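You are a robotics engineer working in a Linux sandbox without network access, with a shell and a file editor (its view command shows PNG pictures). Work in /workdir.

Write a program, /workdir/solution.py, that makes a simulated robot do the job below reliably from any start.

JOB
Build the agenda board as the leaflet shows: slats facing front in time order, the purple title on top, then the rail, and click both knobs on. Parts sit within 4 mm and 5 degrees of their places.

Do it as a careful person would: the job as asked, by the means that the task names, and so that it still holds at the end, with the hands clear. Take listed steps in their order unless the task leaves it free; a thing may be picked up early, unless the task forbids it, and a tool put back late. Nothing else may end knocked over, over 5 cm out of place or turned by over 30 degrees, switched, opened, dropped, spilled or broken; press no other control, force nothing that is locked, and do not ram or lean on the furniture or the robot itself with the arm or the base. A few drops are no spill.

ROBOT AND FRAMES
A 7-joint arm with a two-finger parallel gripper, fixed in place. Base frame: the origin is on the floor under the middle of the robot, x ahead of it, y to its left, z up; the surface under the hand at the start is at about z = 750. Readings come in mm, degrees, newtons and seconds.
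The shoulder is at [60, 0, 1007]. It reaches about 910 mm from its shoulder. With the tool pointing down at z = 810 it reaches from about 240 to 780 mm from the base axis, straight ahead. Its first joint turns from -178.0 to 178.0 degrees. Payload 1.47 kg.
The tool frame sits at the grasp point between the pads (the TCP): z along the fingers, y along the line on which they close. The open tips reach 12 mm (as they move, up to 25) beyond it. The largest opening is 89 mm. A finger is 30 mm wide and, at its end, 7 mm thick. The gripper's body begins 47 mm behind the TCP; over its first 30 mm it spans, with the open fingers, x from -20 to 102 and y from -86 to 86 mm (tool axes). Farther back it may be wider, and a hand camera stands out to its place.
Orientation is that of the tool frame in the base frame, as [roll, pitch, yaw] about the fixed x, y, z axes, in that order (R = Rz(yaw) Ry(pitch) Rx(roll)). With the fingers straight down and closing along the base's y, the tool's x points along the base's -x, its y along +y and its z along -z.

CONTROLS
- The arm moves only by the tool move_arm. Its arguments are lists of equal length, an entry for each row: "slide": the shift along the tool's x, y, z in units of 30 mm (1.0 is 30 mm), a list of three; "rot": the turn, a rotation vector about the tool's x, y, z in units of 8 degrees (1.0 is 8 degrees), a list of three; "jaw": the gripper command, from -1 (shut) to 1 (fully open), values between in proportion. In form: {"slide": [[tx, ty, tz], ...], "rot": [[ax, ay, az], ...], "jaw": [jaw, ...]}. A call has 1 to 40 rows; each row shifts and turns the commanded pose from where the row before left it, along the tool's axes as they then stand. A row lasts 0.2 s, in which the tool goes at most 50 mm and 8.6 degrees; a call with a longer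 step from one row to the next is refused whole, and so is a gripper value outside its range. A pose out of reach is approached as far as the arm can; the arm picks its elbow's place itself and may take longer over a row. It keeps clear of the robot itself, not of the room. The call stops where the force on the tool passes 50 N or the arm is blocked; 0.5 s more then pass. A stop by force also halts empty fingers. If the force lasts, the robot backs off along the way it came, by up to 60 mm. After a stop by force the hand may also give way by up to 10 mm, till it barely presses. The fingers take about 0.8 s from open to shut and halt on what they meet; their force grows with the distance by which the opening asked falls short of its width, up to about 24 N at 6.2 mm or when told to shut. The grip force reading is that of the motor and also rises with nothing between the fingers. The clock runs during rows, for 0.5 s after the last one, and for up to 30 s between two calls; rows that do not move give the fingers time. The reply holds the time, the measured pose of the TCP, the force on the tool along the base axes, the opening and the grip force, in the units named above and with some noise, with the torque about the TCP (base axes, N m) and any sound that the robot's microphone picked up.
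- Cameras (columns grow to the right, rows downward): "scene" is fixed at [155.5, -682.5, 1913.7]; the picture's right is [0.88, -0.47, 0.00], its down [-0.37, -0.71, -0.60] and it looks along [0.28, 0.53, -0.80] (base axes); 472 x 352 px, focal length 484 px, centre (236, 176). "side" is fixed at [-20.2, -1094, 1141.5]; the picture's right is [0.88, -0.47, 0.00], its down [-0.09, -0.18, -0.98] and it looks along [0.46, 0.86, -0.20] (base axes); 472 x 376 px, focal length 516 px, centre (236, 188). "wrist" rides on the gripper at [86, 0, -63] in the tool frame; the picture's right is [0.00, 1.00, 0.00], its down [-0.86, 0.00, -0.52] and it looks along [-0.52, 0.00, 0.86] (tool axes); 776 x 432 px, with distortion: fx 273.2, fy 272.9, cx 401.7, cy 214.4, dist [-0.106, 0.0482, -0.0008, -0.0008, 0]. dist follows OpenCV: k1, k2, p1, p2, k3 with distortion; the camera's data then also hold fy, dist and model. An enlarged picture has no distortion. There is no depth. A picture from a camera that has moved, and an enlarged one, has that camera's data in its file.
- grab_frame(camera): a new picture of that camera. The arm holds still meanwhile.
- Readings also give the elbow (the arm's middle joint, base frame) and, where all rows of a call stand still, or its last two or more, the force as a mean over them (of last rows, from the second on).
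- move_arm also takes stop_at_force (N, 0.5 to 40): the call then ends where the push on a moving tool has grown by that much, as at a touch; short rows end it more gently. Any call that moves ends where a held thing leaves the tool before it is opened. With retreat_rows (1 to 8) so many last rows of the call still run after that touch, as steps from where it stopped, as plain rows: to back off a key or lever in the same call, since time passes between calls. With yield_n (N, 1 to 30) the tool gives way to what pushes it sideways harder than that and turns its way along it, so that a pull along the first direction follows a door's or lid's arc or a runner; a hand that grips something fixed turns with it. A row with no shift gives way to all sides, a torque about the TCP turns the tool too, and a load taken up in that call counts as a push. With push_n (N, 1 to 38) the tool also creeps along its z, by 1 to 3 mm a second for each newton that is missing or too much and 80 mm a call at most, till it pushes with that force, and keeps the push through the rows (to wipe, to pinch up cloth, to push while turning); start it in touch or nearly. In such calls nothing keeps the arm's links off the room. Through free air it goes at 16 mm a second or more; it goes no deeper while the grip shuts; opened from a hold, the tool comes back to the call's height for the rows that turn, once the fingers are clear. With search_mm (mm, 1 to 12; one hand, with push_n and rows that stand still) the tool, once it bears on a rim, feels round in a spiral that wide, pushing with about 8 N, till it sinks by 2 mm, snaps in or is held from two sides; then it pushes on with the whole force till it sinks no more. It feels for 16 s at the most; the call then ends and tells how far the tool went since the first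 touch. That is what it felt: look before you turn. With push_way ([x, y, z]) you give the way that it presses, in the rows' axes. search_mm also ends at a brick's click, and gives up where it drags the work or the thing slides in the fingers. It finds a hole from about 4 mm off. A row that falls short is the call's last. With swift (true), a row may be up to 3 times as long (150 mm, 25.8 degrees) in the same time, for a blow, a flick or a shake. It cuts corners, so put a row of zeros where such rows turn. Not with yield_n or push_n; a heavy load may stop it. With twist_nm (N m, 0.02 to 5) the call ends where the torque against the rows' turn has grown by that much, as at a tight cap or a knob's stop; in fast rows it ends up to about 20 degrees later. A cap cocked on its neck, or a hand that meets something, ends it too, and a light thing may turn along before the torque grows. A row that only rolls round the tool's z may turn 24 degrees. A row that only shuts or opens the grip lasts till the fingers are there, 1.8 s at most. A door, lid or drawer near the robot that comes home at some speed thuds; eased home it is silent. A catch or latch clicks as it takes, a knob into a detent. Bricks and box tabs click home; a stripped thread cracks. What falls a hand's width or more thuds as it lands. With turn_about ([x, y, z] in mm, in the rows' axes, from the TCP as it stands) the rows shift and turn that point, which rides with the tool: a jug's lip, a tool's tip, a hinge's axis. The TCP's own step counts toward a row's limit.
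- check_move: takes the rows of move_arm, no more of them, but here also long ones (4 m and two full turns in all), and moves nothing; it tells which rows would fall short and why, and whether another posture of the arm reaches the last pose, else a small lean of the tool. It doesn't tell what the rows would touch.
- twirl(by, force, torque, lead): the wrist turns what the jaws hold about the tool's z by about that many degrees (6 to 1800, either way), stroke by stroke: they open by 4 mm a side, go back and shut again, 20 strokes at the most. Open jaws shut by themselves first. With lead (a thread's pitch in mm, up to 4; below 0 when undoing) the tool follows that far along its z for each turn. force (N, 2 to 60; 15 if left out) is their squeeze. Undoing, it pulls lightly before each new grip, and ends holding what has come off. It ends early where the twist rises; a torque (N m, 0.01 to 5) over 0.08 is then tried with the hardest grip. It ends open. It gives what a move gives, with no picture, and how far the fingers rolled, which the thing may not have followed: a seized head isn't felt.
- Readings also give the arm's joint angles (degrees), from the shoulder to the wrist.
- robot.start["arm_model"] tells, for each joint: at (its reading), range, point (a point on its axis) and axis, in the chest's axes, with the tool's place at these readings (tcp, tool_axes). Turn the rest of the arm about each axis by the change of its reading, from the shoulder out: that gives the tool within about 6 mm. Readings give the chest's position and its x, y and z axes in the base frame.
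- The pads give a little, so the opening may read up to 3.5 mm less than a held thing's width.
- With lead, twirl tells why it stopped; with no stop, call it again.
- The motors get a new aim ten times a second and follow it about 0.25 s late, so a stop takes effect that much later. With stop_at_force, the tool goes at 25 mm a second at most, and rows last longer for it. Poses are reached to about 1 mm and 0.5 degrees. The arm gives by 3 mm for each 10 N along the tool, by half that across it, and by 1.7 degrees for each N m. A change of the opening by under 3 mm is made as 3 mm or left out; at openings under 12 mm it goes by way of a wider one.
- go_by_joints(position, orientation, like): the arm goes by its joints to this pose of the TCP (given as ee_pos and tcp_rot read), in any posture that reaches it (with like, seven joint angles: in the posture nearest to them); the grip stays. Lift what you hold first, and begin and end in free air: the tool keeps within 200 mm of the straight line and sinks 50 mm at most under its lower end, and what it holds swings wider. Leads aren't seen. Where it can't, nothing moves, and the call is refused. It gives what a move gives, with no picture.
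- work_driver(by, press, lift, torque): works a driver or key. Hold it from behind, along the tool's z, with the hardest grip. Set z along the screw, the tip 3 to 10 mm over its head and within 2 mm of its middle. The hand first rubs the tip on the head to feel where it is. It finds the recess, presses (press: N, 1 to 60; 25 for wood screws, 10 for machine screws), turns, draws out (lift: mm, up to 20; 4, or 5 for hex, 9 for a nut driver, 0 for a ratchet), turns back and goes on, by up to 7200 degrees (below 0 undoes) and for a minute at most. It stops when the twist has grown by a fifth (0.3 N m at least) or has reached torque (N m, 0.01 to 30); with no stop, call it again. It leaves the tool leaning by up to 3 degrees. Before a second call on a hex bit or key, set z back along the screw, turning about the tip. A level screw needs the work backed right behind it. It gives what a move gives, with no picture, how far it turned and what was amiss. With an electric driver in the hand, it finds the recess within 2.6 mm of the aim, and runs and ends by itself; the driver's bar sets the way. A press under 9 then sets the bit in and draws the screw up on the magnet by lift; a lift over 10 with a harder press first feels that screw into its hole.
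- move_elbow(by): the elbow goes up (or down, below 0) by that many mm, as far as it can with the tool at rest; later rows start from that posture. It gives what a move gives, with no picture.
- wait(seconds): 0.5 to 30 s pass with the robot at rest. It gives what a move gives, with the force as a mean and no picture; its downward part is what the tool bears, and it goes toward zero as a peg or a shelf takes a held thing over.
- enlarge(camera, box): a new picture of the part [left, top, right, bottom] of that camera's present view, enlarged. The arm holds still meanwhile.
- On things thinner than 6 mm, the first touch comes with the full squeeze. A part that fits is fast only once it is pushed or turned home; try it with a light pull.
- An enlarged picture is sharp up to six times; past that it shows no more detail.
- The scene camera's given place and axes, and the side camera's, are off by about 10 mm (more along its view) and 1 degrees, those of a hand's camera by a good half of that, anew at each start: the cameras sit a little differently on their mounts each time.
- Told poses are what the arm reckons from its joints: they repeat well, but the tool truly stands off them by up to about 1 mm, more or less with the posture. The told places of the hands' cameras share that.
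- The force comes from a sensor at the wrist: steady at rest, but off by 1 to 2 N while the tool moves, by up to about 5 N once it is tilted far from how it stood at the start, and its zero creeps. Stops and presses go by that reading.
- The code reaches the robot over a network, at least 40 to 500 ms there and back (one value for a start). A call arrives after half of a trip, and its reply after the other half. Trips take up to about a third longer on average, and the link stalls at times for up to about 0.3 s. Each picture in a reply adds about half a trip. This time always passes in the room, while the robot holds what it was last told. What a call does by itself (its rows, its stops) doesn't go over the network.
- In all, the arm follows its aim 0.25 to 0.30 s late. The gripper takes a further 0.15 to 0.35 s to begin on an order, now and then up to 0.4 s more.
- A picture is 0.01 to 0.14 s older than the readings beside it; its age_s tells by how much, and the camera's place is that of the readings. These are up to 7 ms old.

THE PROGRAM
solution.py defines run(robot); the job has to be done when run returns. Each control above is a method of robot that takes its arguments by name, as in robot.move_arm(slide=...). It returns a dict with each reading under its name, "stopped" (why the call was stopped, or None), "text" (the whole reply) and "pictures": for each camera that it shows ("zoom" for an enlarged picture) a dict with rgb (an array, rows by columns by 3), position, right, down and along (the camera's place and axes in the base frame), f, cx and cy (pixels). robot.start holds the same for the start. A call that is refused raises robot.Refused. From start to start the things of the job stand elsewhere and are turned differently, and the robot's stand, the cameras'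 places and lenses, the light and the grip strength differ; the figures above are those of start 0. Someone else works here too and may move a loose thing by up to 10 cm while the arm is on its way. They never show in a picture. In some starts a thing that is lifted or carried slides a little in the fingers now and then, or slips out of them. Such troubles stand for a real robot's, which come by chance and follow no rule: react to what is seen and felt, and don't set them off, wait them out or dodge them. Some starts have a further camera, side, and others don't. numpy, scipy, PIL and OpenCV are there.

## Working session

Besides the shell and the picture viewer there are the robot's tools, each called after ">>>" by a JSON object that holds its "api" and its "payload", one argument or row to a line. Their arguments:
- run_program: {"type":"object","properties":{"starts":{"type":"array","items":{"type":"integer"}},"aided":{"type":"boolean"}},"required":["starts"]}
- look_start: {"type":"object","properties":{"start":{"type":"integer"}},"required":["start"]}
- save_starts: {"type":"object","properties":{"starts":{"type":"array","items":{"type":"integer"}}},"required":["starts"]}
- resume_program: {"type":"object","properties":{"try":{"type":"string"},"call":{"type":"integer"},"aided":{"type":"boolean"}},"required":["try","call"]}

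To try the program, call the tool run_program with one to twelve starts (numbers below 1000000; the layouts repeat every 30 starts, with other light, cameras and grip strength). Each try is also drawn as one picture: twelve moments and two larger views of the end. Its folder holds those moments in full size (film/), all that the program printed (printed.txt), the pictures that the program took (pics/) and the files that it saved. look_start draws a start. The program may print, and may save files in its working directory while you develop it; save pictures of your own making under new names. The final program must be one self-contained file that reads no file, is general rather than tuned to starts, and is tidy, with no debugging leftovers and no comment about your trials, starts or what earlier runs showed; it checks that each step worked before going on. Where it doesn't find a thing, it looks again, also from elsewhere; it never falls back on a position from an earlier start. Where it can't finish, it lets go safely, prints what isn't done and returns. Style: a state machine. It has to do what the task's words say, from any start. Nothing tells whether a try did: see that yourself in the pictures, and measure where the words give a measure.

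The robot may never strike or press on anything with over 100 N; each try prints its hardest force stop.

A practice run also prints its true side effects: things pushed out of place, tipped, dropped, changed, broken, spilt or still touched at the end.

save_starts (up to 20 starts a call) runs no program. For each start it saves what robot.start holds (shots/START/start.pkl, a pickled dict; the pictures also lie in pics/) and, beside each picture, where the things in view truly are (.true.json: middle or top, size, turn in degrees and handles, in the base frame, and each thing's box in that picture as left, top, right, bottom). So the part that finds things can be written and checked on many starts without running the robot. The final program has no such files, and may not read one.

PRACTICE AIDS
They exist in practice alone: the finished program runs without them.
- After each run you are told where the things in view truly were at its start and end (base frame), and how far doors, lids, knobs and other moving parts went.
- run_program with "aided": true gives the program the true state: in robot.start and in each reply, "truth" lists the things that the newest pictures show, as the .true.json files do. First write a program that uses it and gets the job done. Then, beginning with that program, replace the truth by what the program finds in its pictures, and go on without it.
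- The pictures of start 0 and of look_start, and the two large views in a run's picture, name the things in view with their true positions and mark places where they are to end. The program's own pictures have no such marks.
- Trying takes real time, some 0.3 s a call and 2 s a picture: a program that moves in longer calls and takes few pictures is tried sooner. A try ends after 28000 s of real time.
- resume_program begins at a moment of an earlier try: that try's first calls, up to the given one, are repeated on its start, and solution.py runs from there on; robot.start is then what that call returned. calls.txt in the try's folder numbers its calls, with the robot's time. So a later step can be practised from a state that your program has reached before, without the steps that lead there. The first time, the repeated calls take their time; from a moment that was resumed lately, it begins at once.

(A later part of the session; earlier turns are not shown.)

```bash
cd /workdir; cat src/b_vision.py src/c_survey.py
```

```text
# -------------------------------------------------------------------------------- vision

class Picture:
    """A wrist camera picture. `mount` corrects the told camera pose; `hand` masks the fingers."""

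    def __init__(self, data, mount, hand=()):
        self.rgb = np.ascontiguousarray(data["rgb"])
        self.told = np.eye(4)
        axes = np.column_stack([data["right"], data["down"], data["along"]])
        self.told[:3, :3] = Rotation.from_matrix(axes).as_matrix()
        self.told[:3, 3] = data["position"]
        self.camera = self.told @ mount
        self.focal = np.array([data["f"], data.get("fy", data["f"])])
        self.centre = np.array([data["cx"], data["cy"]]) - 0.5
        self.distortion = data.get("dist")
        self.size = np.array(self.rgb.shape[1::-1])
        self.hand = list(hand)
        self.tones = cv2.GaussianBlur(np.log(self.rgb.astype(np.float32) + 25), (0, 0), 0.8)

    def project(self, points):
        """Pixels of points in the camera's frame; what is out of view lands outside."""
        plane = np.clip(points[..., :2] / np.maximum(points[..., 2:], 1e-3), -3, 3)
        if self.distortion is not None:
            k1, k2, p1, p2 = self.distortion[:4]
            x, y = plane[..., 0], plane[..., 1]
            r2 = x * x + y * y
            gain = 1 + k1 * r2 + k2 * r2 * r2
            plane = np.stack([x * gain + 2 * p1 * x * y + p2 * (r2 + 2 * x * x),
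                              y * gain + 2 * p2 * x * y + p1 * (r2 + 2 * y * y)], axis=-1)
        return plane * self.focal + self.centre

    def inside(self, pixels, border=2.0):
        return ((pixels > border) & (pixels < self.size - 1 - border)).all(axis=-1)

    def covered(self, points, others=()):
        """Which base-frame points are behind the hand or behind other boxes."""
        return behind([*self.hand, *others], self.camera[:3, 3], points)

    def sample(self, image, points, others=()):
        """The image's values at a grid of base-frame points, and where these are in view."""
        pixels = self.project(mapped(inv(self.camera), points)).astype(np.float32)
        seen = self.inside(pixels)
        seen[seen] = ~self.covered(points[seen], others)
        return cv2.remap(image, pixels[..., 0], pixels[..., 1], cv2.INTER_LINEAR), seen


def face_grid(frame, xs, ys, zs):
    """A two-dimensional grid of points on a face; one of the three ranges is a single value."""
    grid = np.stack(np.meshgrid(xs, ys, zs, indexing="ij"), axis=-1).squeeze()
    return mapped(frame, grid)


class Sight:
    """The edges of one shape that one picture should show when the shape is near `frame`."""

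    def __init__(self, picture, shape, frame, others=()):
        self.picture = picture
        shown = shape.showing(mapped(inv(frame), picture.camera[:3, 3]))
        points = mapped(frame, shape.points[shown])
        pixels = picture.project(mapped(inv(picture.camera), points))
        shown[shown] = picture.inside(pixels, 4) & ~picture.covered(points, others)
        self.points, self.tangents = shape.points[shown], shape.tangents[shown]
        ways = np.abs(self.tangents).argmax(axis=1)
        self.weights = 1 / np.sqrt(np.bincount(ways, minlength=3)[ways] + 4)
        size = shape.high - shape.low
        self.lengthwise = size[ways] > 2 * np.median(size)

    def pixels(self, relative):
        """Where the samples fall, the edges' normals there, and the pixels per mm."""
        points = mapped(relative, self.points)
        pixels = self.picture.project(points)
        along = self.picture.project(points + 0.01 * self.tangents @ relative[:3, :3].T) - pixels
        along /= norm(along, axis=1, keepdims=True) + 1e-12
        return pixels, along[:, ::-1] * (1, -1), self.picture.focal[0] / np.median(points[:, 2])

    def edges(self, relative, reach):
        """The picture's best edge within `reach` mm of each sample, and whether there is one."""
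        pixels, normals, scale = self.pixels(relative)
        reach = np.clip(reach * scale, 2.5, 30)
        steps = np.arange(-reach - 1, reach + 1.01, 0.5)
        along = normals[:, ::-1] * (1, -1)
        grid = (pixels[:, None, None] + steps[:, None, None] * normals[:, None, None]
                + np.arange(-2, 3)[:, None] * along[:, None, None])
        profile = np.stack([map_coordinates(self.picture.tones[..., channel],
                                            [grid[..., 1], grid[..., 0]], order=1, mode="nearest")
                            for channel in range(3)], axis=-1).mean(axis=2)
        slope = norm(profile[:, 2:] - profile[:, :-2], axis=-1)
        before, peak, after, steps = slope[:, :-2], slope[:, 1:-1], slope[:, 2:], steps[2:-2]
        merit = ((peak >= before) & (peak >= after)) * np.sqrt(peak) * np.exp(-(steps / reach) ** 2)
        best = np.arange(len(merit)), merit.argmax(axis=1)
        bend = np.minimum(before[best] - 2 * peak[best] + after[best], -1e-9)
        offsets = steps[best[1]] + np.clip(0.25 * (before[best] - after[best]) / bend, -0.5, 0.5)
        clear = (merit[best] > 0) & (peak[best] > 0.025)
        return pixels + offsets[:, None] * normals, normals, clear, scale

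    def hits(self, relative):
        """Which samples lie on an edge of the picture."""
        found, normals, clear, scale = self.edges(relative, 1.2)
        misses = np.abs(((self.pixels(relative)[0] - found) * normals).sum(axis=1))
        return clear & (misses < max(1.2, 0.4 * scale))

    def contrast(self, relative, look):
        """How much the image `look` differs between the two sides of the edges."""
        if len(self.points) < 12:
            return 0.0
        pixels, normals, scale = self.pixels(relative)
        first, second = [map_coordinates(look, (pixels + side * scale * normals).T[::-1], order=1)
                         for side in (2, -2)]
        return np.abs(first - second).mean()

    def scores(self, relatives, step, tones):
        """How well each of many poses puts the samples on edges of `tones`, to `step` mm."""
        _, normals, scale = self.pixels(relatives[len(relatives) // 2])
        blur = max(1.0, 0.45 * step * scale)
        soft = cv2.GaussianBlur(tones, (0, 0), blur).reshape(*tones.shape[:2], -1)
        dy, dx = np.gradient(soft * blur, axis=(0, 1))
        tensor = np.stack([dx * dx, 2 * dx * dy, dy * dy], axis=-1).sum(axis=2)
        keep = np.linspace(0, len(normals) - 1, min(160, len(normals))).astype(int)
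        nx, ny = normals[keep].T
        across, lengthwise = np.c_[nx * nx, nx * ny, ny * ny], np.c_[ny * ny, -nx * ny, nx * nx]
        scores = []
        for batch in np.array_split(relatives, len(relatives) // 2000 + 1):
            points = self.points[keep] @ batch[:, :3, :3].transpose(0, 2, 1) + batch[:, None, :3, 3]
            pixels = self.picture.project(points)
            column, row = np.clip(np.rint(pixels), 0, self.picture.size - 1).astype(int).T
            local = tensor[row.T, column.T]
            strength = np.sqrt(np.maximum((local * (across - 2 * lengthwise)).sum(axis=-1), 0))
            scores.append(np.average(self.picture.inside(pixels) * strength / (strength + 0.04),
                                     axis=1, weights=self.weights[keep]))
        return np.concatenate(scores)


def support_of(sights, relatives):
    """From 0 to 1: how well the pictures confirm both the long edges and the ends."""
    if not sights:
        return 0.0
    hits = np.concatenate([sight.hits(relative) for sight, relative in zip(sights, relatives)])
    lengthwise = np.concatenate([sight.lengthwise for sight in sights])
    sides, ends = [hits[group].mean() if group.sum() > 4 else hits.mean()
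                   for group in (lengthwise, ~lengthwise)]
    return np.sqrt(sides * (0.1 + 0.9 * ends))


def refine(sights, relatives, sigma, start=None, reaches=(2.5, 1.5, 1.0, 0.6, 0.4)):
    """Robust least squares: the parameters for which `relatives(parameters)`, the poses of
    the sights' shapes in their cameras, fit the pictures. `sigma` is their prior spread."""
    sigma = np.maximum(sigma, 1e-6)
    values = np.zeros(len(sigma)) if start is None else np.array(start, float)
    free = np.flatnonzero(sigma > 1e-5)
    for reach in reaches:
        found = [sight.edges(relative, reach) for sight, relative in zip(sights, relatives(values))]

        def misses(trial):
            return np.concatenate([
                ((sight.picture.project(mapped(relative, sight.points)) - pixels) * normals)
                .sum(axis=1)[clear]
                for sight, relative, (pixels, normals, clear, _)
                in zip(sights, relatives(trial), found)])

        slack = np.concatenate([np.full(clear.sum(), max(0.6, 0.3 * reach * scale))
                                for _, _, clear, scale in found])
        now = misses(values)
        slopes = np.column_stack([(misses(values + 0.01 * np.eye(len(values))[k]) - now) / 0.01
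                                  for k in free])
        for _ in range(4):
            weights = 0.5 / (1 + (now / slack) ** 2) ** 2
            normal = slopes.T @ (slopes * weights[:, None]) + np.diag(sigma[free] ** -2)
            values[free] -= np.linalg.solve(
                normal, slopes.T @ (weights * now) + values[free] / sigma[free] ** 2)
            now = misses(values)
    return values


def likely_changes(sights, pivot, lever, span, tones, count):
    """Searches a grid of changes of pose for the best few that are far apart. Yields each with
    the grid's step; where the span is small, no change at all comes first."""
    squares = mapped(lever, sights[0].points) ** 2
    radii = np.sqrt(np.percentile(squares.sum(axis=1, keepdims=True) - squares, 80, axis=0))
    travel = np.array(span) * np.r_[1, 1, 1, np.radians(radii)]
    step = 1.2
    if travel.max() < 7:
        yield np.zeros(6), step
    while np.prod(2 * np.ceil(travel / step) + 1) > 16000:
        step *= 1.1
    changes = np.array(list(itertools.product(*[
        np.linspace(-reach, reach, 2 * int(np.ceil(way / step)) + 1)
        for reach, way in zip(span, travel)])))
    trials = np.tile(np.eye(4), (len(changes), 1, 1))
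    trials[:, :3, :3] = Rotation.from_rotvec(changes[:, 3:], degrees=True).as_matrix()
    trials[:, :3, 3] = changes[:, :3]
    scores = sum(sight.scores(inv(sight.picture.camera) @ pivot @ trials @ lever, step,
                              tones(sight.picture)) for sight in sights)
    for _ in range(count):
        if scores.max() >= 0:
            best = changes[scores.argmax()]
            scores[np.abs((changes - best) * travel / np.maximum(span, 1e-9)).max(axis=1) < 2.5 * step] = -1
            yield best, step


def locate(pictures, shape, guess, span, sigma, others=(), pivot=None, tones=None):
    """The shape's pose near `guess`, and the share of its edges that the pictures confirm.

    Both `span` (how far to search) and `sigma` (how freely to fit) give three shifts and three
    turns in the axes of `pivot`, by default the shape's own at its middle. `tones` may turn a
    picture into an image in which only this shape stands out."""
    if pivot is None:
        pivot = guess @ pose(shape.middle)
    lever = inv(pivot) @ guess

    def sights_at(frame):
        sights = [Sight(picture, shape, frame, others) for picture in pictures]
        return [sight for sight in sights if len(sight.points) >= 12]

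    def relatives(change):
        return [inv(sight.picture.camera) @ pivot @ nudge(change) @ lever for sight in sights]

    best, sights = (guess, 0.0), sights_at(guess)
    for values, step in sights and likely_changes(
            sights, pivot, lever, span, tones or (lambda picture: picture.tones), 1 if tones else 3):
        for reaches in ((1.5 * step, step, 1.0), (1.0, 0.6, 0.4)):
            sights = sights_at(pivot @ nudge(values) @ lever)
            if sights:
                values = refine(sights, relatives, sigma, values, reaches)
        support = support_of(sights, relatives(values))
        if support > best[1] + 0.03:
            best = pivot @ nudge(values) @ lever, support
        if support > 0.92:
            break
    return best


def calibrate(pictures, sightings, others):
    """From the plinth's poses as fitted in each picture: the correction of the camera's mount
    under which all pictures show one plinth, the pose of that, and its support."""
    plinth = mean_level(sightings)
    sigma = np.array([6, 6, 6, 1, 1, 1, 8, 8, 0.4, 0.01, 0.01, 3] + [0.25] * (3 * len(pictures)))

    def relatives(values):
        return [inv(picture.told @ nudge(values[:6])) @ pose(shift) @ plinth @ nudge(values[6:12])
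                for picture, shift in zip(pictures, values[12:].reshape(-1, 3))]

    def corners(poses):
        return np.ravel([picture.project(mapped(relative, PLINTH.corners))
                         for picture, relative in zip(pictures, poses)])

    seen = corners([inv(picture.camera) @ at for picture, at in zip(pictures, sightings)])
    values = least_squares(lambda trial: np.r_[corners(relatives(trial)) - seen, trial / sigma],
                           np.zeros(len(sigma)), loss="soft_l1", x_scale=sigma).x
    for reaches in ((4, 3, 2), (1.5, 1.0, 0.6, 0.6)):
        sights = [Sight(picture, PLINTH, picture.camera @ relative, others)
                  for picture, relative in zip(pictures, relatives(values))]
        values = refine(sights, relatives, sigma, values, reaches)
    return nudge(values[:6]), plinth @ nudge(values[6:12]), support_of(sights, relatives(values))


def print_contrast(picture, frame, half_length, half_depth, heights):
    """How strongly the front face of the thing at `frame` is lettered; 0 if it doesn't show."""
    if unit(mapped(inv(frame), picture.camera[:3, 3]) + (0, half_depth, 0))[1] > -0.12:
        return 0.0
    grid = face_grid(frame, np.arange(-half_length, half_length, 0.4), [-half_depth],
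                     np.arange(*heights, 0.4))
    tones, seen = picture.sample(picture.tones, grid)
    ripple = norm(tones - cv2.blur(tones, (1, 25)), axis=-1)
    return np.percentile(ripple[seen], 90) if seen.any() else 0.0


def lettering(pictures, at):
    """From 1 if the front of a slat at that pose shows print to -1 if it is blank; 0 if unseen."""
    contrast = max(print_contrast(picture, at, 70, SLAT.high[1], (6, 18)) for picture in pictures)
    return np.tanh((contrast - 0.08) / 0.02) if contrast else 0.0


# -------------------------------------------------------------------------------- survey

def ramp(values, low, high):
    return np.clip((values - low) / (high - low), 0, 1).astype(np.float32)


def look_of(rgb, table, look):
    """How much each pixel has the look, from 0 to 1, judged against the table's colour. A look
    is a slat's name, "wood", "metal", "dark", "black", or "any" for all but the table."""
    soft = cv2.GaussianBlur(rgb.astype(np.float32), (0, 0), 0.7)
    if look in SLAT_HUES:
        hue, saturation, value = cv2.split(cv2.cvtColor(soft / np.float32(table), cv2.COLOR_RGB2HSV))
        low, high = SLAT_HUES[look]
        least = {"green": 0.22, "purple": 0.28, "teal": 0.33}.get(look, 0.42)
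        return (ramp(np.abs(wrapped(hue - (low + high) / 2)) - (high - low) / 2, 3, -3)
                * ramp(saturation, least - 0.07, least + 0.07) * ramp(value, 0.12, 0.3))
    red, green, blue = cv2.split(np.log((soft + 8) / np.float32(table + 8)))
    warm, bright = red - blue, (red + green + blue) / 3
    plain = ramp(np.abs(green - (red + blue) / 2), 0.25, 0.15)
    if look == "wood":
        return ramp(warm, 0.08, 0.25) * ramp(warm, 1.1, 0.8) * plain
    if look == "metal":
        return ramp(warm, -0.06, -0.22) * ramp(warm, -0.9, -0.7) * ramp(bright, -0.9, -0.6) * plain
    if look == "dark":
        return ramp(bright, -0.25, -0.6) * ramp(warm, 0.0, -0.15) * plain
    if look == "black":
        return ramp(bright, -0.55, -0.95) * ramp(warm, 0.35, 0.15)
    return np.maximum(ramp(np.abs(warm), 0.1, 0.22), ramp(bright, -0.6, -0.9))


class Survey:
    """Plan views of the table from wide pictures, in which things are spotted by their look."""

    CELL = 3.0
    XS, YS = np.arange(220.0, 920.0, CELL), np.arange(-580.0, 860.0, CELL)

    def __init__(self, pictures, others=()):
        self.pictures, self.others = pictures, others
        self.plan = functools.cache(self._plan)
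        self.colours = [self._table_colour(picture) for picture in pictures]
        self.colour = np.mean(self.colours, axis=0)
        taken, known = self.plan("any", TABLE)
        self.bare = (taken < 0.5) & (known > 0)
        self.edge = self.YS[self.bare.sum(axis=0) * self.CELL > 110].max(initial=0.0)

    def _grid(self, z):
        return face_grid(np.eye(4), self.XS, self.YS, [z])

    def _table_colour(self, picture):
        """The commonest warm tint on the table's plane."""
        rgb, seen = picture.sample(picture.rgb, self._grid(TABLE)[::4, self.YS < 500][:, ::4])
        warm = np.log((rgb[seen, 0] + 8.0) / (rgb[seen, 2] + 8.0))
        return np.median(rgb[seen][warm >= np.percentile(warm, 40)], axis=0)

    def _plan(self, look, z):
        """How much each cell at that height has the look, and whether it was seen. A slat's
        colour counts in any picture, all else only where all that show the cell agree."""
        views = [picture.sample(look_of(picture.rgb, colour, look), self._grid(z), self.others)
                 for picture, colour in zip(self.pictures, self.colours)]
        looks, seen = map(np.array, zip(*views))
        merged = (looks * seen).max(axis=0) if look in SLAT_HUES else np.where(seen, looks, 1).min(axis=0)
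        return np.float32(merged * seen.any(axis=0)), np.float32(seen.any(axis=0))

    def spot(self, look, z, length, width, gap, rim, near=None):
        """Level poses on the table of patches of that look, height and size, the best first.
        From `gap` mm outside the patch, a rim has to look different. Patches count the more,
        the closer they are to the pose `near`."""
        alike, known = self.plan(look, z)
        other = known - (alike if look in SLAT_HUES else self.plan("any", z)[0])
        away = 0.0 if near is None else norm(self._grid(z)[..., :2] - near[:2, 3], axis=-1)
        likely = np.float32((self.YS < self.edge) / (1 + (away / 300) ** 2))
        layers = np.dstack([alike * likely, known, other])
        boxes = [tuple(2 * int((side / 2 + grown) / self.CELL) + 1 for side in (length, width))
                 for grown in (0, gap, gap + rim)]
        inner, between, outer = np.prod(boxes, axis=1)
        middle, apart = np.array(alike.shape) / 2, max(0.4 * length, 24)
        patches = []
        step = 180.0 if length == width else np.degrees(max(10.0, width / 3) / length)
        for yaw in np.arange(0.0, 180.0, step):
            axes = level(yaw=yaw)[:2, :2]
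            half = (middle @ np.abs(axes)).astype(int)
            warp = np.c_[axes, middle - axes @ half]
            turned = cv2.warpAffine(layers, warp[::-1], tuple(2 * half),
                                    flags=cv2.INTER_LINEAR | cv2.WARP_INVERSE_MAP)
            sums = [cv2.boxFilter(turned, -1, box, normalize=False) for box in boxes]
            inside, around = sums[0] / inner, (sums[2] - sums[1]) / (outer - between)
            scores = (inside[..., 0] / np.maximum(inside[..., 1], 0.8)
                      * (around[..., 2] / np.maximum(around[..., 1], 0.8)) ** 3)
            for _ in range(6):
                _, score, _, cell = cv2.minMaxLoc(scores)
                cv2.circle(scores, cell, int(apart / self.CELL), 0, -1)
                x, y = warp @ (*cell, 1) * self.CELL + (self.XS[0], self.YS[0])
                patches.append((score, level(x, y, TABLE, yaw)))
        distinct = []
        for score, at in sorted(patches, key=lambda patch: -patch[0]):
            if score > 0.06 and all(difference(at, other)[0] > apart for other in distinct):
                distinct.append(at)
        return distinct

    def clearance(self, points):
        """How far the points are from whatever is not bare table."""
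        bare = cv2.medianBlur(np.uint8(self.bare), 3)
        distances = cv2.distanceTransform(np.pad(bare, 1), cv2.DIST_L2, 3)[1:-1, 1:-1] * self.CELL
        cells = (points[..., :2] - (self.XS[0], self.YS[0])) / self.CELL
        return map_coordinates(distances, np.moveaxis(cells, -1, 0), order=1)

    def clutter(self, points):
        """Boxes for whatever stands around the points of a part, the part itself left out."""
        levels = np.array([10, 24, 40, 60, 80])
        solid = np.cumprod([self.plan("any", TABLE + z)[0][::3, ::3] > 0.5 for z in levels], axis=0)
        grid, heights = self._grid(TABLE)[::3, ::3], (solid.T * levels).max(axis=-1).T
        away = norm(grid[:, :, None, :2] - points[:, :2], axis=-1).min(axis=-1)
        chosen = (heights > 0) & (away > 16) & (away < 130)
        return np.array([pose(foot) @ box((-4, 4), (-4, 4), (0, height))
                         for foot, height in zip(grid[chosen], heights[chosen])]).reshape(-1, 4, 4)
```

```bash
cd /workdir; cat src/d_motion.py src/e_arm.py src/f_grasps.py
```

```text
# --------------------------------------------------------------------------------- reach

SHOULDER = np.array([60.0, 0.0, 1007.0])
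UPPER_ARM, FOREARM, ELBOW_OFFSET, WRIST_OFFSET, HAND_LENGTH = 297.6, 351.1, 77.5, 76.0, 247.0
LEAST_STRETCH, MOST_STRETCH, MOST_ROLL = 190.0, 641.0, 163.0
FULL_OPENING, FINGER_REACH = 89.0, 25.0
DOWN = rolled(180)
HAND_BODY = np.array([box((-30, 30), (-52, 52), (-100, -47)), box((-38, 38), (-52, 52), (-154, -100)),
                      box((-56, -33), (-17, 17), (-122, -84)), box((-38, 38), (-38, 38), (-200, -154)),
                      pose((92.7, 0, -74), (0, -31, 0)) @ box((-14, 14), (-22, 22), (-14, 14)),
                      pose((65, 0, -105), (0, -42, 0)) @ box((-36, 36), (-15, 15), (-7, 7))])


def finger_boxes(opening):
    """The fingers and their links in the tool frame; the tips draw back as they open."""
    half = opening / 2
    tip = FINGER_REACH - 13 * (opening / FULL_OPENING) ** 2
    sections = [((half, half + 9), (tip - 12, tip)), ((half, half + 13), (tip - 40, tip - 12)),
                ((0.6 * half + 4, half + 28), (-36, tip - 40)), ((8, 0.7 * half + 55), (-57, -32))]
    return np.array([box((-15, 15), side * np.array(ys), zs) for ys, zs in sections for side in (1, -1)])


def aimed(position, heading, tilt):
    """The tool pointing down with its camera toward `heading`, then tilted that way."""
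    return level(*position, heading) @ DOWN @ pitched(tilt)


def heading_of(tool):
    return bearing((tool[0, 0] - tool[1, 1], tool[1, 0] + tool[0, 1]))


def on_its_side(tool):
    """Whether one finger is above the other."""
    return abs(tool[2, 1]) > 0.7


def withdrawn(tool, distance):
    """The tool drawn off a part: upward, unless a finger is under the part."""
    return tool @ level(z=-1.3 * distance) if on_its_side(tool) else raised(tool, distance)


def azimuth(point):
    return bearing(point - SHOULDER)


def stretch(tools):
    """The least distance from shoulder to wrist with which the tool poses are reached."""
    axis = tools[..., :3, 2]
    back = SHOULDER - tools[..., :3, 3] + HAND_LENGTH * axis
    return norm(back - WRIST_OFFSET * across(back, axis), axis=-1)


def posture(tools):
    """With the elbow up: the wrist, the elbow, and the way from the tool's axis to the wrist."""
    axis = tools[..., :3, 2]
    top = tools[..., :3, 3] - HAND_LENGTH * axis
    forearm_end = SHOULDER
    for _ in range(3):
        offset = across(forearm_end - top, axis)
        wrist = top + WRIST_OFFSET * offset
        line, length = unit(wrist - SHOULDER), norm(wrist - SHOULDER, axis=-1, keepdims=True)
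        foot = np.clip((length + (UPPER_ARM ** 2 - FOREARM ** 2) / length) / 2, -UPPER_ARM, UPPER_ARM)
        elbow = SHOULDER + foot * line + np.sqrt(UPPER_ARM ** 2 - foot ** 2) * across(UP, line)
        forearm_end = elbow + ELBOW_OFFSET * across(elbow - SHOULDER + UP, unit(wrist - elbow))
    return wrist, elbow, offset


def wrist_roll(tools):
    """The last joint's angle, which is zero with the camera facing away from the robot."""
    offset = posture(tools)[2]
    return np.degrees(np.arctan2((offset * tools[..., :3, 1]).sum(axis=-1),
                                 -(offset * tools[..., :3, 0]).sum(axis=-1)))


def spare_reach(tools):
    """How far the poses are from the arm's limits: mm of stretch or degrees of roll."""
    span = stretch(tools)
    return min(MOST_STRETCH - span.max(), span.min() - LEAST_STRETCH,
               MOST_ROLL - np.abs(wrist_roll(tools)).max())


def within_reach(tools):
    """The poses, drawn toward or away from the robot as far as the arm's stretch needs."""
    tools = tools.copy()
    for _ in range(6):
        span = stretch(tools)[..., None]
        outward = across(tools[..., :3, 3] - SHOULDER, UP)
        tools[..., :3, 3] += outward * (np.clip(span, LEAST_STRETCH, MOST_STRETCH) - span)
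    return tools


def link_boxes(start, end, upward, width, height, overhang):
    along = unit(end - start)
    upward = across(upward, along)
    length = norm(end - start, axis=-1, keepdims=True) / 2 + overhang
    boxes = np.tile(np.eye(4), (len(along), 1, 1))
    boxes[:, :3] = np.stack([along * length, np.cross(upward, along) * width, upward * height,
                             (start + end) / 2], axis=-1)
    return boxes


def body_boxes(tools, carried):
    """For each tool pose the boxes of arm and hand; `carried` adds boxes in the tool frame."""
    wrist, elbow, offset = posture(tools)
    links = [link_boxes(wrist - WRIST_OFFSET * offset, wrist, tools[:, :3, 2], 55, 47, 40),
             link_boxes(wrist, elbow, UP, 65, 52, 0), link_boxes(elbow, SHOULDER, UP, 65, 55, 0)]
    return np.concatenate([tools[:, None] @ np.concatenate([HAND_BODY, carried]),
                           np.stack(links, axis=1)], axis=1)


def line_between(start, goal, step, turn_step, unwind=False):
    """Poses after `start` up to `goal`. With `unwind` the tool turns about the vertical the
    way round that keeps the last joint off its stop, else the short way."""
    turn = 0.0
    if unwind:
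        wanted = azimuth(goal[:3, 3]) - azimuth(start[:3, 3]) - wrist_roll(goal) + wrist_roll(start)
        turn = wanted + wrapped(heading_of(goal) - heading_of(start) - wanted)
    lean = turn_of(inv(start) @ level(yaw=-turn) @ goal)
    way = goal[:3, 3] - start[:3, 3]
    count = int(max(norm(way) / step, (abs(turn) + norm(lean)) / turn_step)) + 1
    shares = np.arange(1, count + 1)[:, None] / count
    poses = np.tile(np.eye(4), (count, 1, 1))
    poses[:, :3, :3] = (Rotation.from_rotvec(shares * turn * UP, degrees=True).as_matrix()
                        @ start[:3, :3] @ Rotation.from_rotvec(shares * lean, degrees=True).as_matrix())
    poses[:, :3, 3] = start[:3, 3] + shares * way
    return poses


def plan_route(start, goal, carried, obstacles, margin=18.0):
    """The shortest route by up to two waypoints that keeps clear of the obstacles, as legs of
    poses; None if there is none. Near a tight end, that end's own gap is enough. No detour
    leads toward the back of the table, where the leaflet stands."""
    ends = np.array([start, goal])
    end_gaps = gaps(body_boxes(ends, carried), obstacles)

    def leg(first, last):
        poses = within_reach(line_between(first, last, 20.0, 4.0, unwind=True))
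        poses[-1] = last
        away = norm(poses[:, None, :3, 3] - ends[:, :3, 3], axis=-1)
        needed = np.minimum(margin, (end_gaps - 1 + 0.1 * away).min(axis=1))
        return poses if (gaps(body_boxes(poses, carried), obstacles) >= needed).all() else None

    shifts = np.array([(0, 0, height) + side * toward(90 + angle) for height in (0, 50, 110, 220)
                       for side, count in ((0, 1), (70, 5), (170, 5))
                       for angle in np.arange(count) * 45.0])
    options = [np.array([end, *within_reach(np.array([pose(shift) @ end for shift in shifts[1:]]))])
               for end in ends]
    leaving = functools.cache(lambda k: leg(start, options[0][k]))
    arriving = functools.cache(lambda k: leg(options[1][k], goal))
    detours = norm(shifts * (1.5, 1.5, 1), axis=1)
    lengths = (detours[:, None] + detours
               + norm(options[0][:, None, :3, 3] - options[1][:, :3, 3], axis=-1))
    tried = 0
    for out, back in zip(*np.unravel_index(np.argsort(lengths, axis=None), lengths.shape)):
        if (out and leaving(out) is None) or (back and arriving(back) is None):
            continue
        middle = leg(options[0][out], options[1][back])
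        if middle is not None:
            return [leaving(out)] * bool(out) + [middle] + [arriving(back)] * bool(back)
        tried += 1
        if tried > 1500:
            break
    return None


# ----------------------------------------------------------------------------------- arm

class Trouble(Exception):
    """A step did not work."""


class Arm:
    """The robot's controls in terms of poses: `tool` is where the tool is, `aim` where it was sent."""

    def __init__(self, robot):
        self.robot = robot
        self.sounds = ""
        self.bias = np.eye(4)                          # the steady error of the pose readings
        self._note(robot.start)
        self.aim, self.opening = self.tool, FULL_OPENING
        self.mount = np.eye(4)
        self.wide_angle = Picture(robot.start["pictures"]["wrist"], self.mount)
        self.lens = inv(self.tool) @ self.wide_angle.told
        self.pairs = [(self.reading, self.wide_angle.told)]

    def _note(self, reply):
        self.reading = np.eye(4)
        self.reading[:3, :3] = Rotation.from_euler("xyz", reply["tcp_rot"], degrees=True).as_matrix()
        self.tool = pose(reply["ee_pos"]) @ self.bias @ self.reading
        self.reading[:3, 3] = reply["ee_pos"]
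        self.width, self.elbow = reply["width"], np.array(reply["elbow"])
        self.twisted = abs(reply["joint angles"][2]) > 60
        self.sounds += str(reply.get("heard", ""))

    def follow(self, poses, **options):
        """Sends the tool through the poses, one a row; false if it was stopped on the way."""
        for first in range(0, len(poses), 40):
            rows = np.array(poses[first:first + 40])
            steps = inv(np.array([self.aim, *rows[:-1]])) @ rows
            reply = self.robot.move_arm(slide=(steps[:, :3, 3] / 30).tolist(),
                                        rot=[(turn_of(step) / 8).tolist() for step in steps],
                                        jaw=[2 * self.opening / FULL_OPENING - 1] * len(rows), **options)
            self._note(reply)
            if reply["stopped"]:
                way = np.vstack([line_between(start, goal, 0.25, 0.25)
                                 for start, goal in zip([self.aim, *rows], rows)])
                marks = np.array([(0, 0, 0, 1), (100, 0, 0, 1), (0, 100, 0, 1)]).T
                self.aim = way[norm((way - self.tool) @ marks, axis=(1, 2)).argmin()]
                return False
            self.aim = rows[-1]
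        return True

    def slide(self, *goals, step=40.0, **options):
        """Goes in straight lines through the goals, `step` mm a row."""
        return self.follow([row for start, goal in zip([self.aim, *goals], goals)
                            for row in line_between(start, goal, step, min(8.0, step))], **options)

    def settle(self, goal, focus=(0, 0, 0)):
        """Shifts the aim until the tool's point `focus` stands where `goal` puts it. The arm
        turns in steps of half a degree, so only shifts can do that."""
        for gain in (1.0, 0.6):
            error = mapped(goal, focus) - mapped(self.tool, focus)
            if norm(error) < 0.85:
                break
            self.follow([pose(gain * error) @ self.aim] * 2)

    def travel(self, goal, obstacles, load=NOTHING):
        """Goes to the goal on a free route, with the boxes `load` in the hand."""
        legs = plan_route(self.aim, goal, np.concatenate([finger_boxes(self.width), load]), obstacles)
        if legs is None:
            raise Trouble("there is no free route")
        for poses in legs:
            if not self.slide(*poses[::-2][::-1], step=48.0):
                raise Trouble("the arm was stopped on its way")
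        if norm(self.elbow - posture(goal)[1]) > 90:
            self._note(self.robot.move_elbow(by=200))
        if difference(self.tool, goal)[0] > 2.5:
            self.follow([self.aim] * 3)
        if difference(self.tool, goal)[0] > 3:
            self.aim = self.tool
            self.slide(goal, step=10)
        error = (self.tool - goal)[:3, 3]
        self.aim = pose(error * (1.0 if norm(error) > 3 else 0.3)) @ self.aim
        if norm(error) > 8:
            raise Trouble("the arm fell short")

    def rise_to(self, height):
        if height > self.aim[2, 3] + 1:
            self.slide(within_reach(raised(self.aim, height - self.aim[2, 3])), step=20)

    def leave(self, height):
        """Takes the open fingers off a part and up to that height."""
        if on_its_side(self.aim):
            self.slide(withdrawn(self.aim, 35), step=10)
        self.rise_to(height)

    def unfold(self, goal):
        """Rises and goes by the joints to the goal, so that the elbow is up."""
        self.rise_to(goal[2, 3])
        self._note(self.robot.go_by_joints(
            position=goal[:3, 3].tolist(),
            orientation=Rotation.from_matrix(goal[:3, :3]).as_euler("xyz", degrees=True).tolist(),
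            like=[azimuth(goal[:3, 3]), -20, 0, 110, 0, 60, float(wrist_roll(goal))]))
        self.aim = goal

    def set_opening(self, opening):
        if opening != self.opening:
            self.opening = opening
            self.follow([self.aim])

    def _reconcile(self):
        """Fits the camera's place on the tool and the bias of the readings to all the pairs of a
        reading and a camera pose so far, so that both tell the same place of the tool."""
        errors = [inv(reading) @ camera @ inv(self.lens) for reading, camera in self.pairs]
        terms = [np.c_[np.eye(3), reading[:3, :3].T] for reading, _ in self.pairs]
        values = [np.c_[error[:3, 3], turn_of(error)] for error in errors]
        fit = np.linalg.lstsq(np.vstack([*terms, 0.4 * np.eye(6)[3:]]),
                              np.vstack([*values, np.zeros((3, 2))]), rcond=None)[0]
        self.lens, self.bias = pose(*fit[:3].T) @ self.lens, pose(*fit[3:].T)

    def _picture(self, data, margin=0.0):
        picture = Picture(data, self.mount)
        if difference(self.tool @ self.lens, picture.told)[0] < 2.5:
            self.pairs.append((self.reading, picture.told))
            self._reconcile()
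        self.tool = picture.told @ inv(self.lens)
        picture.hand = list(self.tool @ grown([*finger_boxes(self.width), HAND_BODY[0]], margin))
        return picture

    def wide_picture(self):
        return self._picture(self.robot.grab_frame(camera="wrist")["pictures"]["wrist"], 6.0)

    def close_picture(self, points, margin):
        """An enlarged picture of the points, as far as they are in view, and `margin` mm around."""
        around = (points[:, None] + margin * np.vstack([np.eye(3), -np.eye(3)])).reshape(-1, 3)
        pixels = self.wide_angle.project(mapped(inv(self.tool @ self.lens @ self.mount), around))
        size = self.wide_angle.size
        low, high = np.clip(pixels.min(axis=0), 0, size), np.clip(pixels.max(axis=0), 0, size)
        half = np.maximum(high - low, size / 6) / 2
        middle = np.clip((low + high) / 2, half, size - half)
        corners = np.rint([*middle - half, *middle + half]).astype(int).tolist()
        return self._picture(self.robot.enlarge(camera="wrist", box=corners)["pictures"]["zoom"])

    def overlook(self, eye, target, turn=0.0):
        """The tool pose that puts the camera at `eye`, or as near as it gets, looking at `target`;
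        `turn` is the camera's heading relative to the way from the robot."""
        heading = azimuth(eye) + turn
        ahead = np.degrees(np.arctan2((target - eye) @ toward(heading), eye[2] - target[2]))
        tool = aimed((0, 0, 0), heading, np.clip(ahead + 18, 0, 45))
        tool[:3, 3] = eye - mapped(tool, self.lens[:3, 3])
        return within_reach(tool)


# -------------------------------------------------------------------------------- grasps

REGRASP_COST = 5.0


@dataclass(eq=False)
class Grasp:
    frame: np.ndarray       # the tool's pose in the part's frame
    stance: np.ndarray      # the part's pose in which the grasp comes from above
    tilt: float             # the tool's tilt from straight down in that stance
    width: float            # the part's width between the fingers
    opening: float          # the opening with which the fingers come and go
    hover: float            # the rise of the tool at which the fingers are clear of the part
    cost: float
    feel: float = 0.0       # how much deeper the fingers go unless they touch the ground
    lean: float = 0.0       # the angle by which the closing fingers tip the part in its holder

    def tipped(self, at):
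        """The pose that the part at `at` takes when the fingers have closed on it."""
        return at @ pose((0, 0, SLOT_DEPTH), (self.lean, 0, 0)) @ level(z=-SLOT_DEPTH)

    def suits(self, at):
        return (at @ inv(self.stance))[2, 2] > 0.7 or on_its_side(at @ self.frame)


def grasp(shape, heading, tilt, offset, lowest, width, play, cost, stance=UPRIGHT, **details):
    """A grasp `offset` mm toward the camera, with the fingers' lowest corner at height `lowest`
    and an opening that is by `play` wider than the part."""
    depth = FINGER_REACH * np.cos(np.radians(tilt)) + 15 * abs(np.sin(np.radians(tilt)))
    frame = inv(stance) @ aimed(offset * toward(heading) + (lowest + depth) * UP, heading, tilt)
    hover = shape.heights(stance)[1] - lowest + 9
    return Grasp(frame, stance, tilt, width, width + play, hover, cost, **details)


def slat_grasps(styles):
    """Grasps from either end. A slat has play in its slot, so a far one can be taken leaning."""
    return [grasp(SLAT, heading, tilt, offset, 3 + abs(lean) / 4, 5, 13 + abs(lean) / 4,
                  cost + (lean / 6) ** 2, lean=lean)
            for heading in (0, 180) for tilt, offset, cost in styles
            for lean in (0, 4, -4, 8, -8, 12, -12, 16, -16, 19, -19)]


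def fallen_slat_grasps():
    """Grasps in which a slat is laid on the posts' tops, where the fingers get at its faces."""
    by_edges = [grasp(SLAT, heading, tilt, offset, 4, 24, play, 2 * REGRASP_COST + cost + abs(offset) / 30,
                      stance, feel=8)
                for stance in FLAT_SLATS for heading in (0, 180) for offset in (0, 45, -45)
                for tilt, play, cost in ((0, 12, 0.5), (15, 12, 0), (30, 12, 1), (15, 7, 1))]
    return by_edges + [grasp(SLAT, heading, tilt, 8, 3, 5, 13, 2 * REGRASP_COST, UPENDED_SLAT)
                       for heading in (0, 180) for tilt in (10, 20, 35)]


def lying_grasps(shape, stance, width, righting, offset):
    """Grasps in which a part that lies with its top toward x can be stood up, tilted as in
    `righting`, and grasps that only serve to lay it down the better way round."""
    return ([grasp(shape, 0, tilt, offset, 1.5, width, 14, REGRASP_COST + k / 2, stance)
             for k, tilt in enumerate(righting)]
            + [grasp(shape, heading, tilt, 0, 2, width, 14, 2 * REGRASP_COST + tilt / 30, stance)
               for heading in (0, 180) for tilt in (5, 20, 35)])


@dataclass(eq=False)
class Kind:
    shape: Shape
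    grasps: list            # the grasps in which the part can be put into its place
    fetching: list          # those that only serve to bring it to where it is grasped anew
    stances: list           # how it may lie after a fall, each with the span to be searched
    symmetries: tuple       # the turns about its upright axis under which it stays the same
    lift: float             # the rise that takes it clear of where it lay
    peek: tuple             # the shift (toward the camera, across, up) that bares its place
    play: tuple             # how far it may move between the pads: forward, down and tipping
    doubt: tuple            # how far a lead may be off: along, across and in its turn
    proof: float            # the support with which a picture has to confirm it


POSTS = Kind(
    POST,
    grasps=[grasp(POST, heading, tilt, 0, POST_HEIGHT - 38, width, 16, cost)
            for heading, width in ((0, 18), (90, 24), (180, 18), (270, 24))
            for tilt, cost in ((0, 0.5), (10, 0), (20, 0), (28, 0.5), (35, 1.5))],
    fetching=[grip for stance, width in zip(LYING_POSTS, (18, 24, 18, 24))
              for grip in lying_grasps(POST, stance, width, (-15, 0, -30), -8)],
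    stances=[*[(level(yaw=yaw), (30, 30, 6, 0, 0, 45)) for yaw in (0, 90, 180, 270)],
             *[(level(yaw=yaw) @ stance, (40, 18, 14, 12, 10, 7))
               for stance in LYING_POSTS for yaw in (0, 180)]],
    symmetries=(0,), lift=39, peek=(-40, 0, 16), play=(10, 22, 12), doubt=(30, 30, 24), proof=0.62)
SLATS = Kind(
    SLAT,
    grasps=slat_grasps([(20, 8, 0), (25, 18, 1), (16, 2, 1.5)]),
    fetching=slat_grasps([(8, 0, 0.5), (30, 0, 0.3), (40, 0, 0.8), (30, -40, 1.2)]) + fallen_slat_grasps(),
    stances=[(SLAT.stance(rolled(angle)), (35, 22, 19, 22, 9, 7)) for angle in (0, 45, 90, 135)],
    symmetries=(0,), lift=34, peek=(0, 0, 0), play=(0, 22, 0), doubt=(50, 15, 7), proof=0.45)
RAILS = Kind(
    RAIL,
    grasps=[*[grasp(RAIL, 0, tilt, offset, -10, 22, 18, cost)
              for tilt, offset, cost in ((20, 30, 0), (30, 30, 1), (10, 42, 2))],
            *[grasp(RAIL, 0, tilt, offset, 3, 22, 14, cost, feel=5)
              for tilt, offset, cost in ((30, 12, 8), (20, 26, 8.5))]],
    fetching=[],
    stances=[(UPRIGHT, (30, 20, 15, 10, 7, 7))],
    symmetries=(0, 180), lift=32, peek=(0, 28, 0), play=(10, 14, 12), doubt=(25, 20, 7), proof=0.45)
KNOBS = Kind(
    KNOB,
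    grasps=[grasp(KNOB, 0, tilt, 0, 2.5, 25, 17, cost)
            for tilt, cost in ((10, 0.5), (20, 0), (30, 1), (38, 3))],
    fetching=[*[grasp(KNOB, 0, tilt, -tilt / 4, 10, 25, 8, 0) for tilt in (0, 15, 30, 45, 55)],
              *lying_grasps(KNOB, LYING_KNOB, 25, (-30, -25), 12),
              *[grasp(KNOB, heading, tilt, 0, 2, KNOB_HEIGHT, 14, 2 * REGRASP_COST + 2, LYING_KNOB)
                for heading in (90, 270) for tilt in (20, 35)]],
    stances=[(UPRIGHT, (22, 22, 2, 0, 0, 0)),
             *[(level(yaw=yaw) @ LYING_KNOB, (22, 22, 2, 0, 0, 15)) for yaw in range(0, 360, 30)]],
    symmetries=tuple(range(0, 360, 15)), lift=45, peek=(-28, 0, 0), play=(0, 14, 0), doubt=(22, 22, 0),
    proof=0.55)
KINDS = {"post": POSTS, "rail": RAILS, "knob": KNOBS, **dict.fromkeys(SLAT_HUES, SLATS)}


def strain(tools, opening, obstacles, clutter=NOTHING):
    """A cost for tool poses near the arm's limits or near obstacles; infinite if impossible.
    Clutter is known only roughly, so it rules nothing out."""
    spare = spare_reach(tools)
    if spare < 0 or tools[0, 2, 2] > 0.1:
        return np.inf
    body = body_boxes(tools, finger_boxes(opening))
    gap = gaps(body, obstacles).min()
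    if gap < 2.5:
        return np.inf
    outstretched = max(0.0, tools[0, :3, 2] @ toward(azimuth(tools[0, :3, 3])) - 0.75)
    squeeze = 12 - gaps(body, clutter, 12.0).min()
    return 30 / (spare + 6) + 20 * outstretched + 8 / gap + squeeze * (0.1 + 0.04 * squeeze)


def easiest(kind, grip, at, rise, obstacles, clutter=NOTHING, failures=NOTHING):
    """Of the poses that are the same to the part as `at`, the one at which the arm has the least
    strain in that grasp, from there to `rise` away; and that strain. Tool poses near those of
    earlier failures count as strained."""
    def cost(frame):
        if not grip.suits(frame):
            return np.inf
        tool = frame @ grip.frame
        distances = np.linspace(0, max(rise, grip.hover), 2 + int(rise / 50))
        return (strain(np.array([withdrawn(tool, distance) for distance in distances]),
                       grip.opening, obstacles, clutter)
                + sum(8 * np.exp(-sum(difference(tool, failure)) / 30) for failure in failures))

    poses = [at @ level(yaw=turn) for turn in kind.symmetries]
    costs = [cost(frame) for frame in poses]
    return poses[np.argmin(costs)], min(costs)
```

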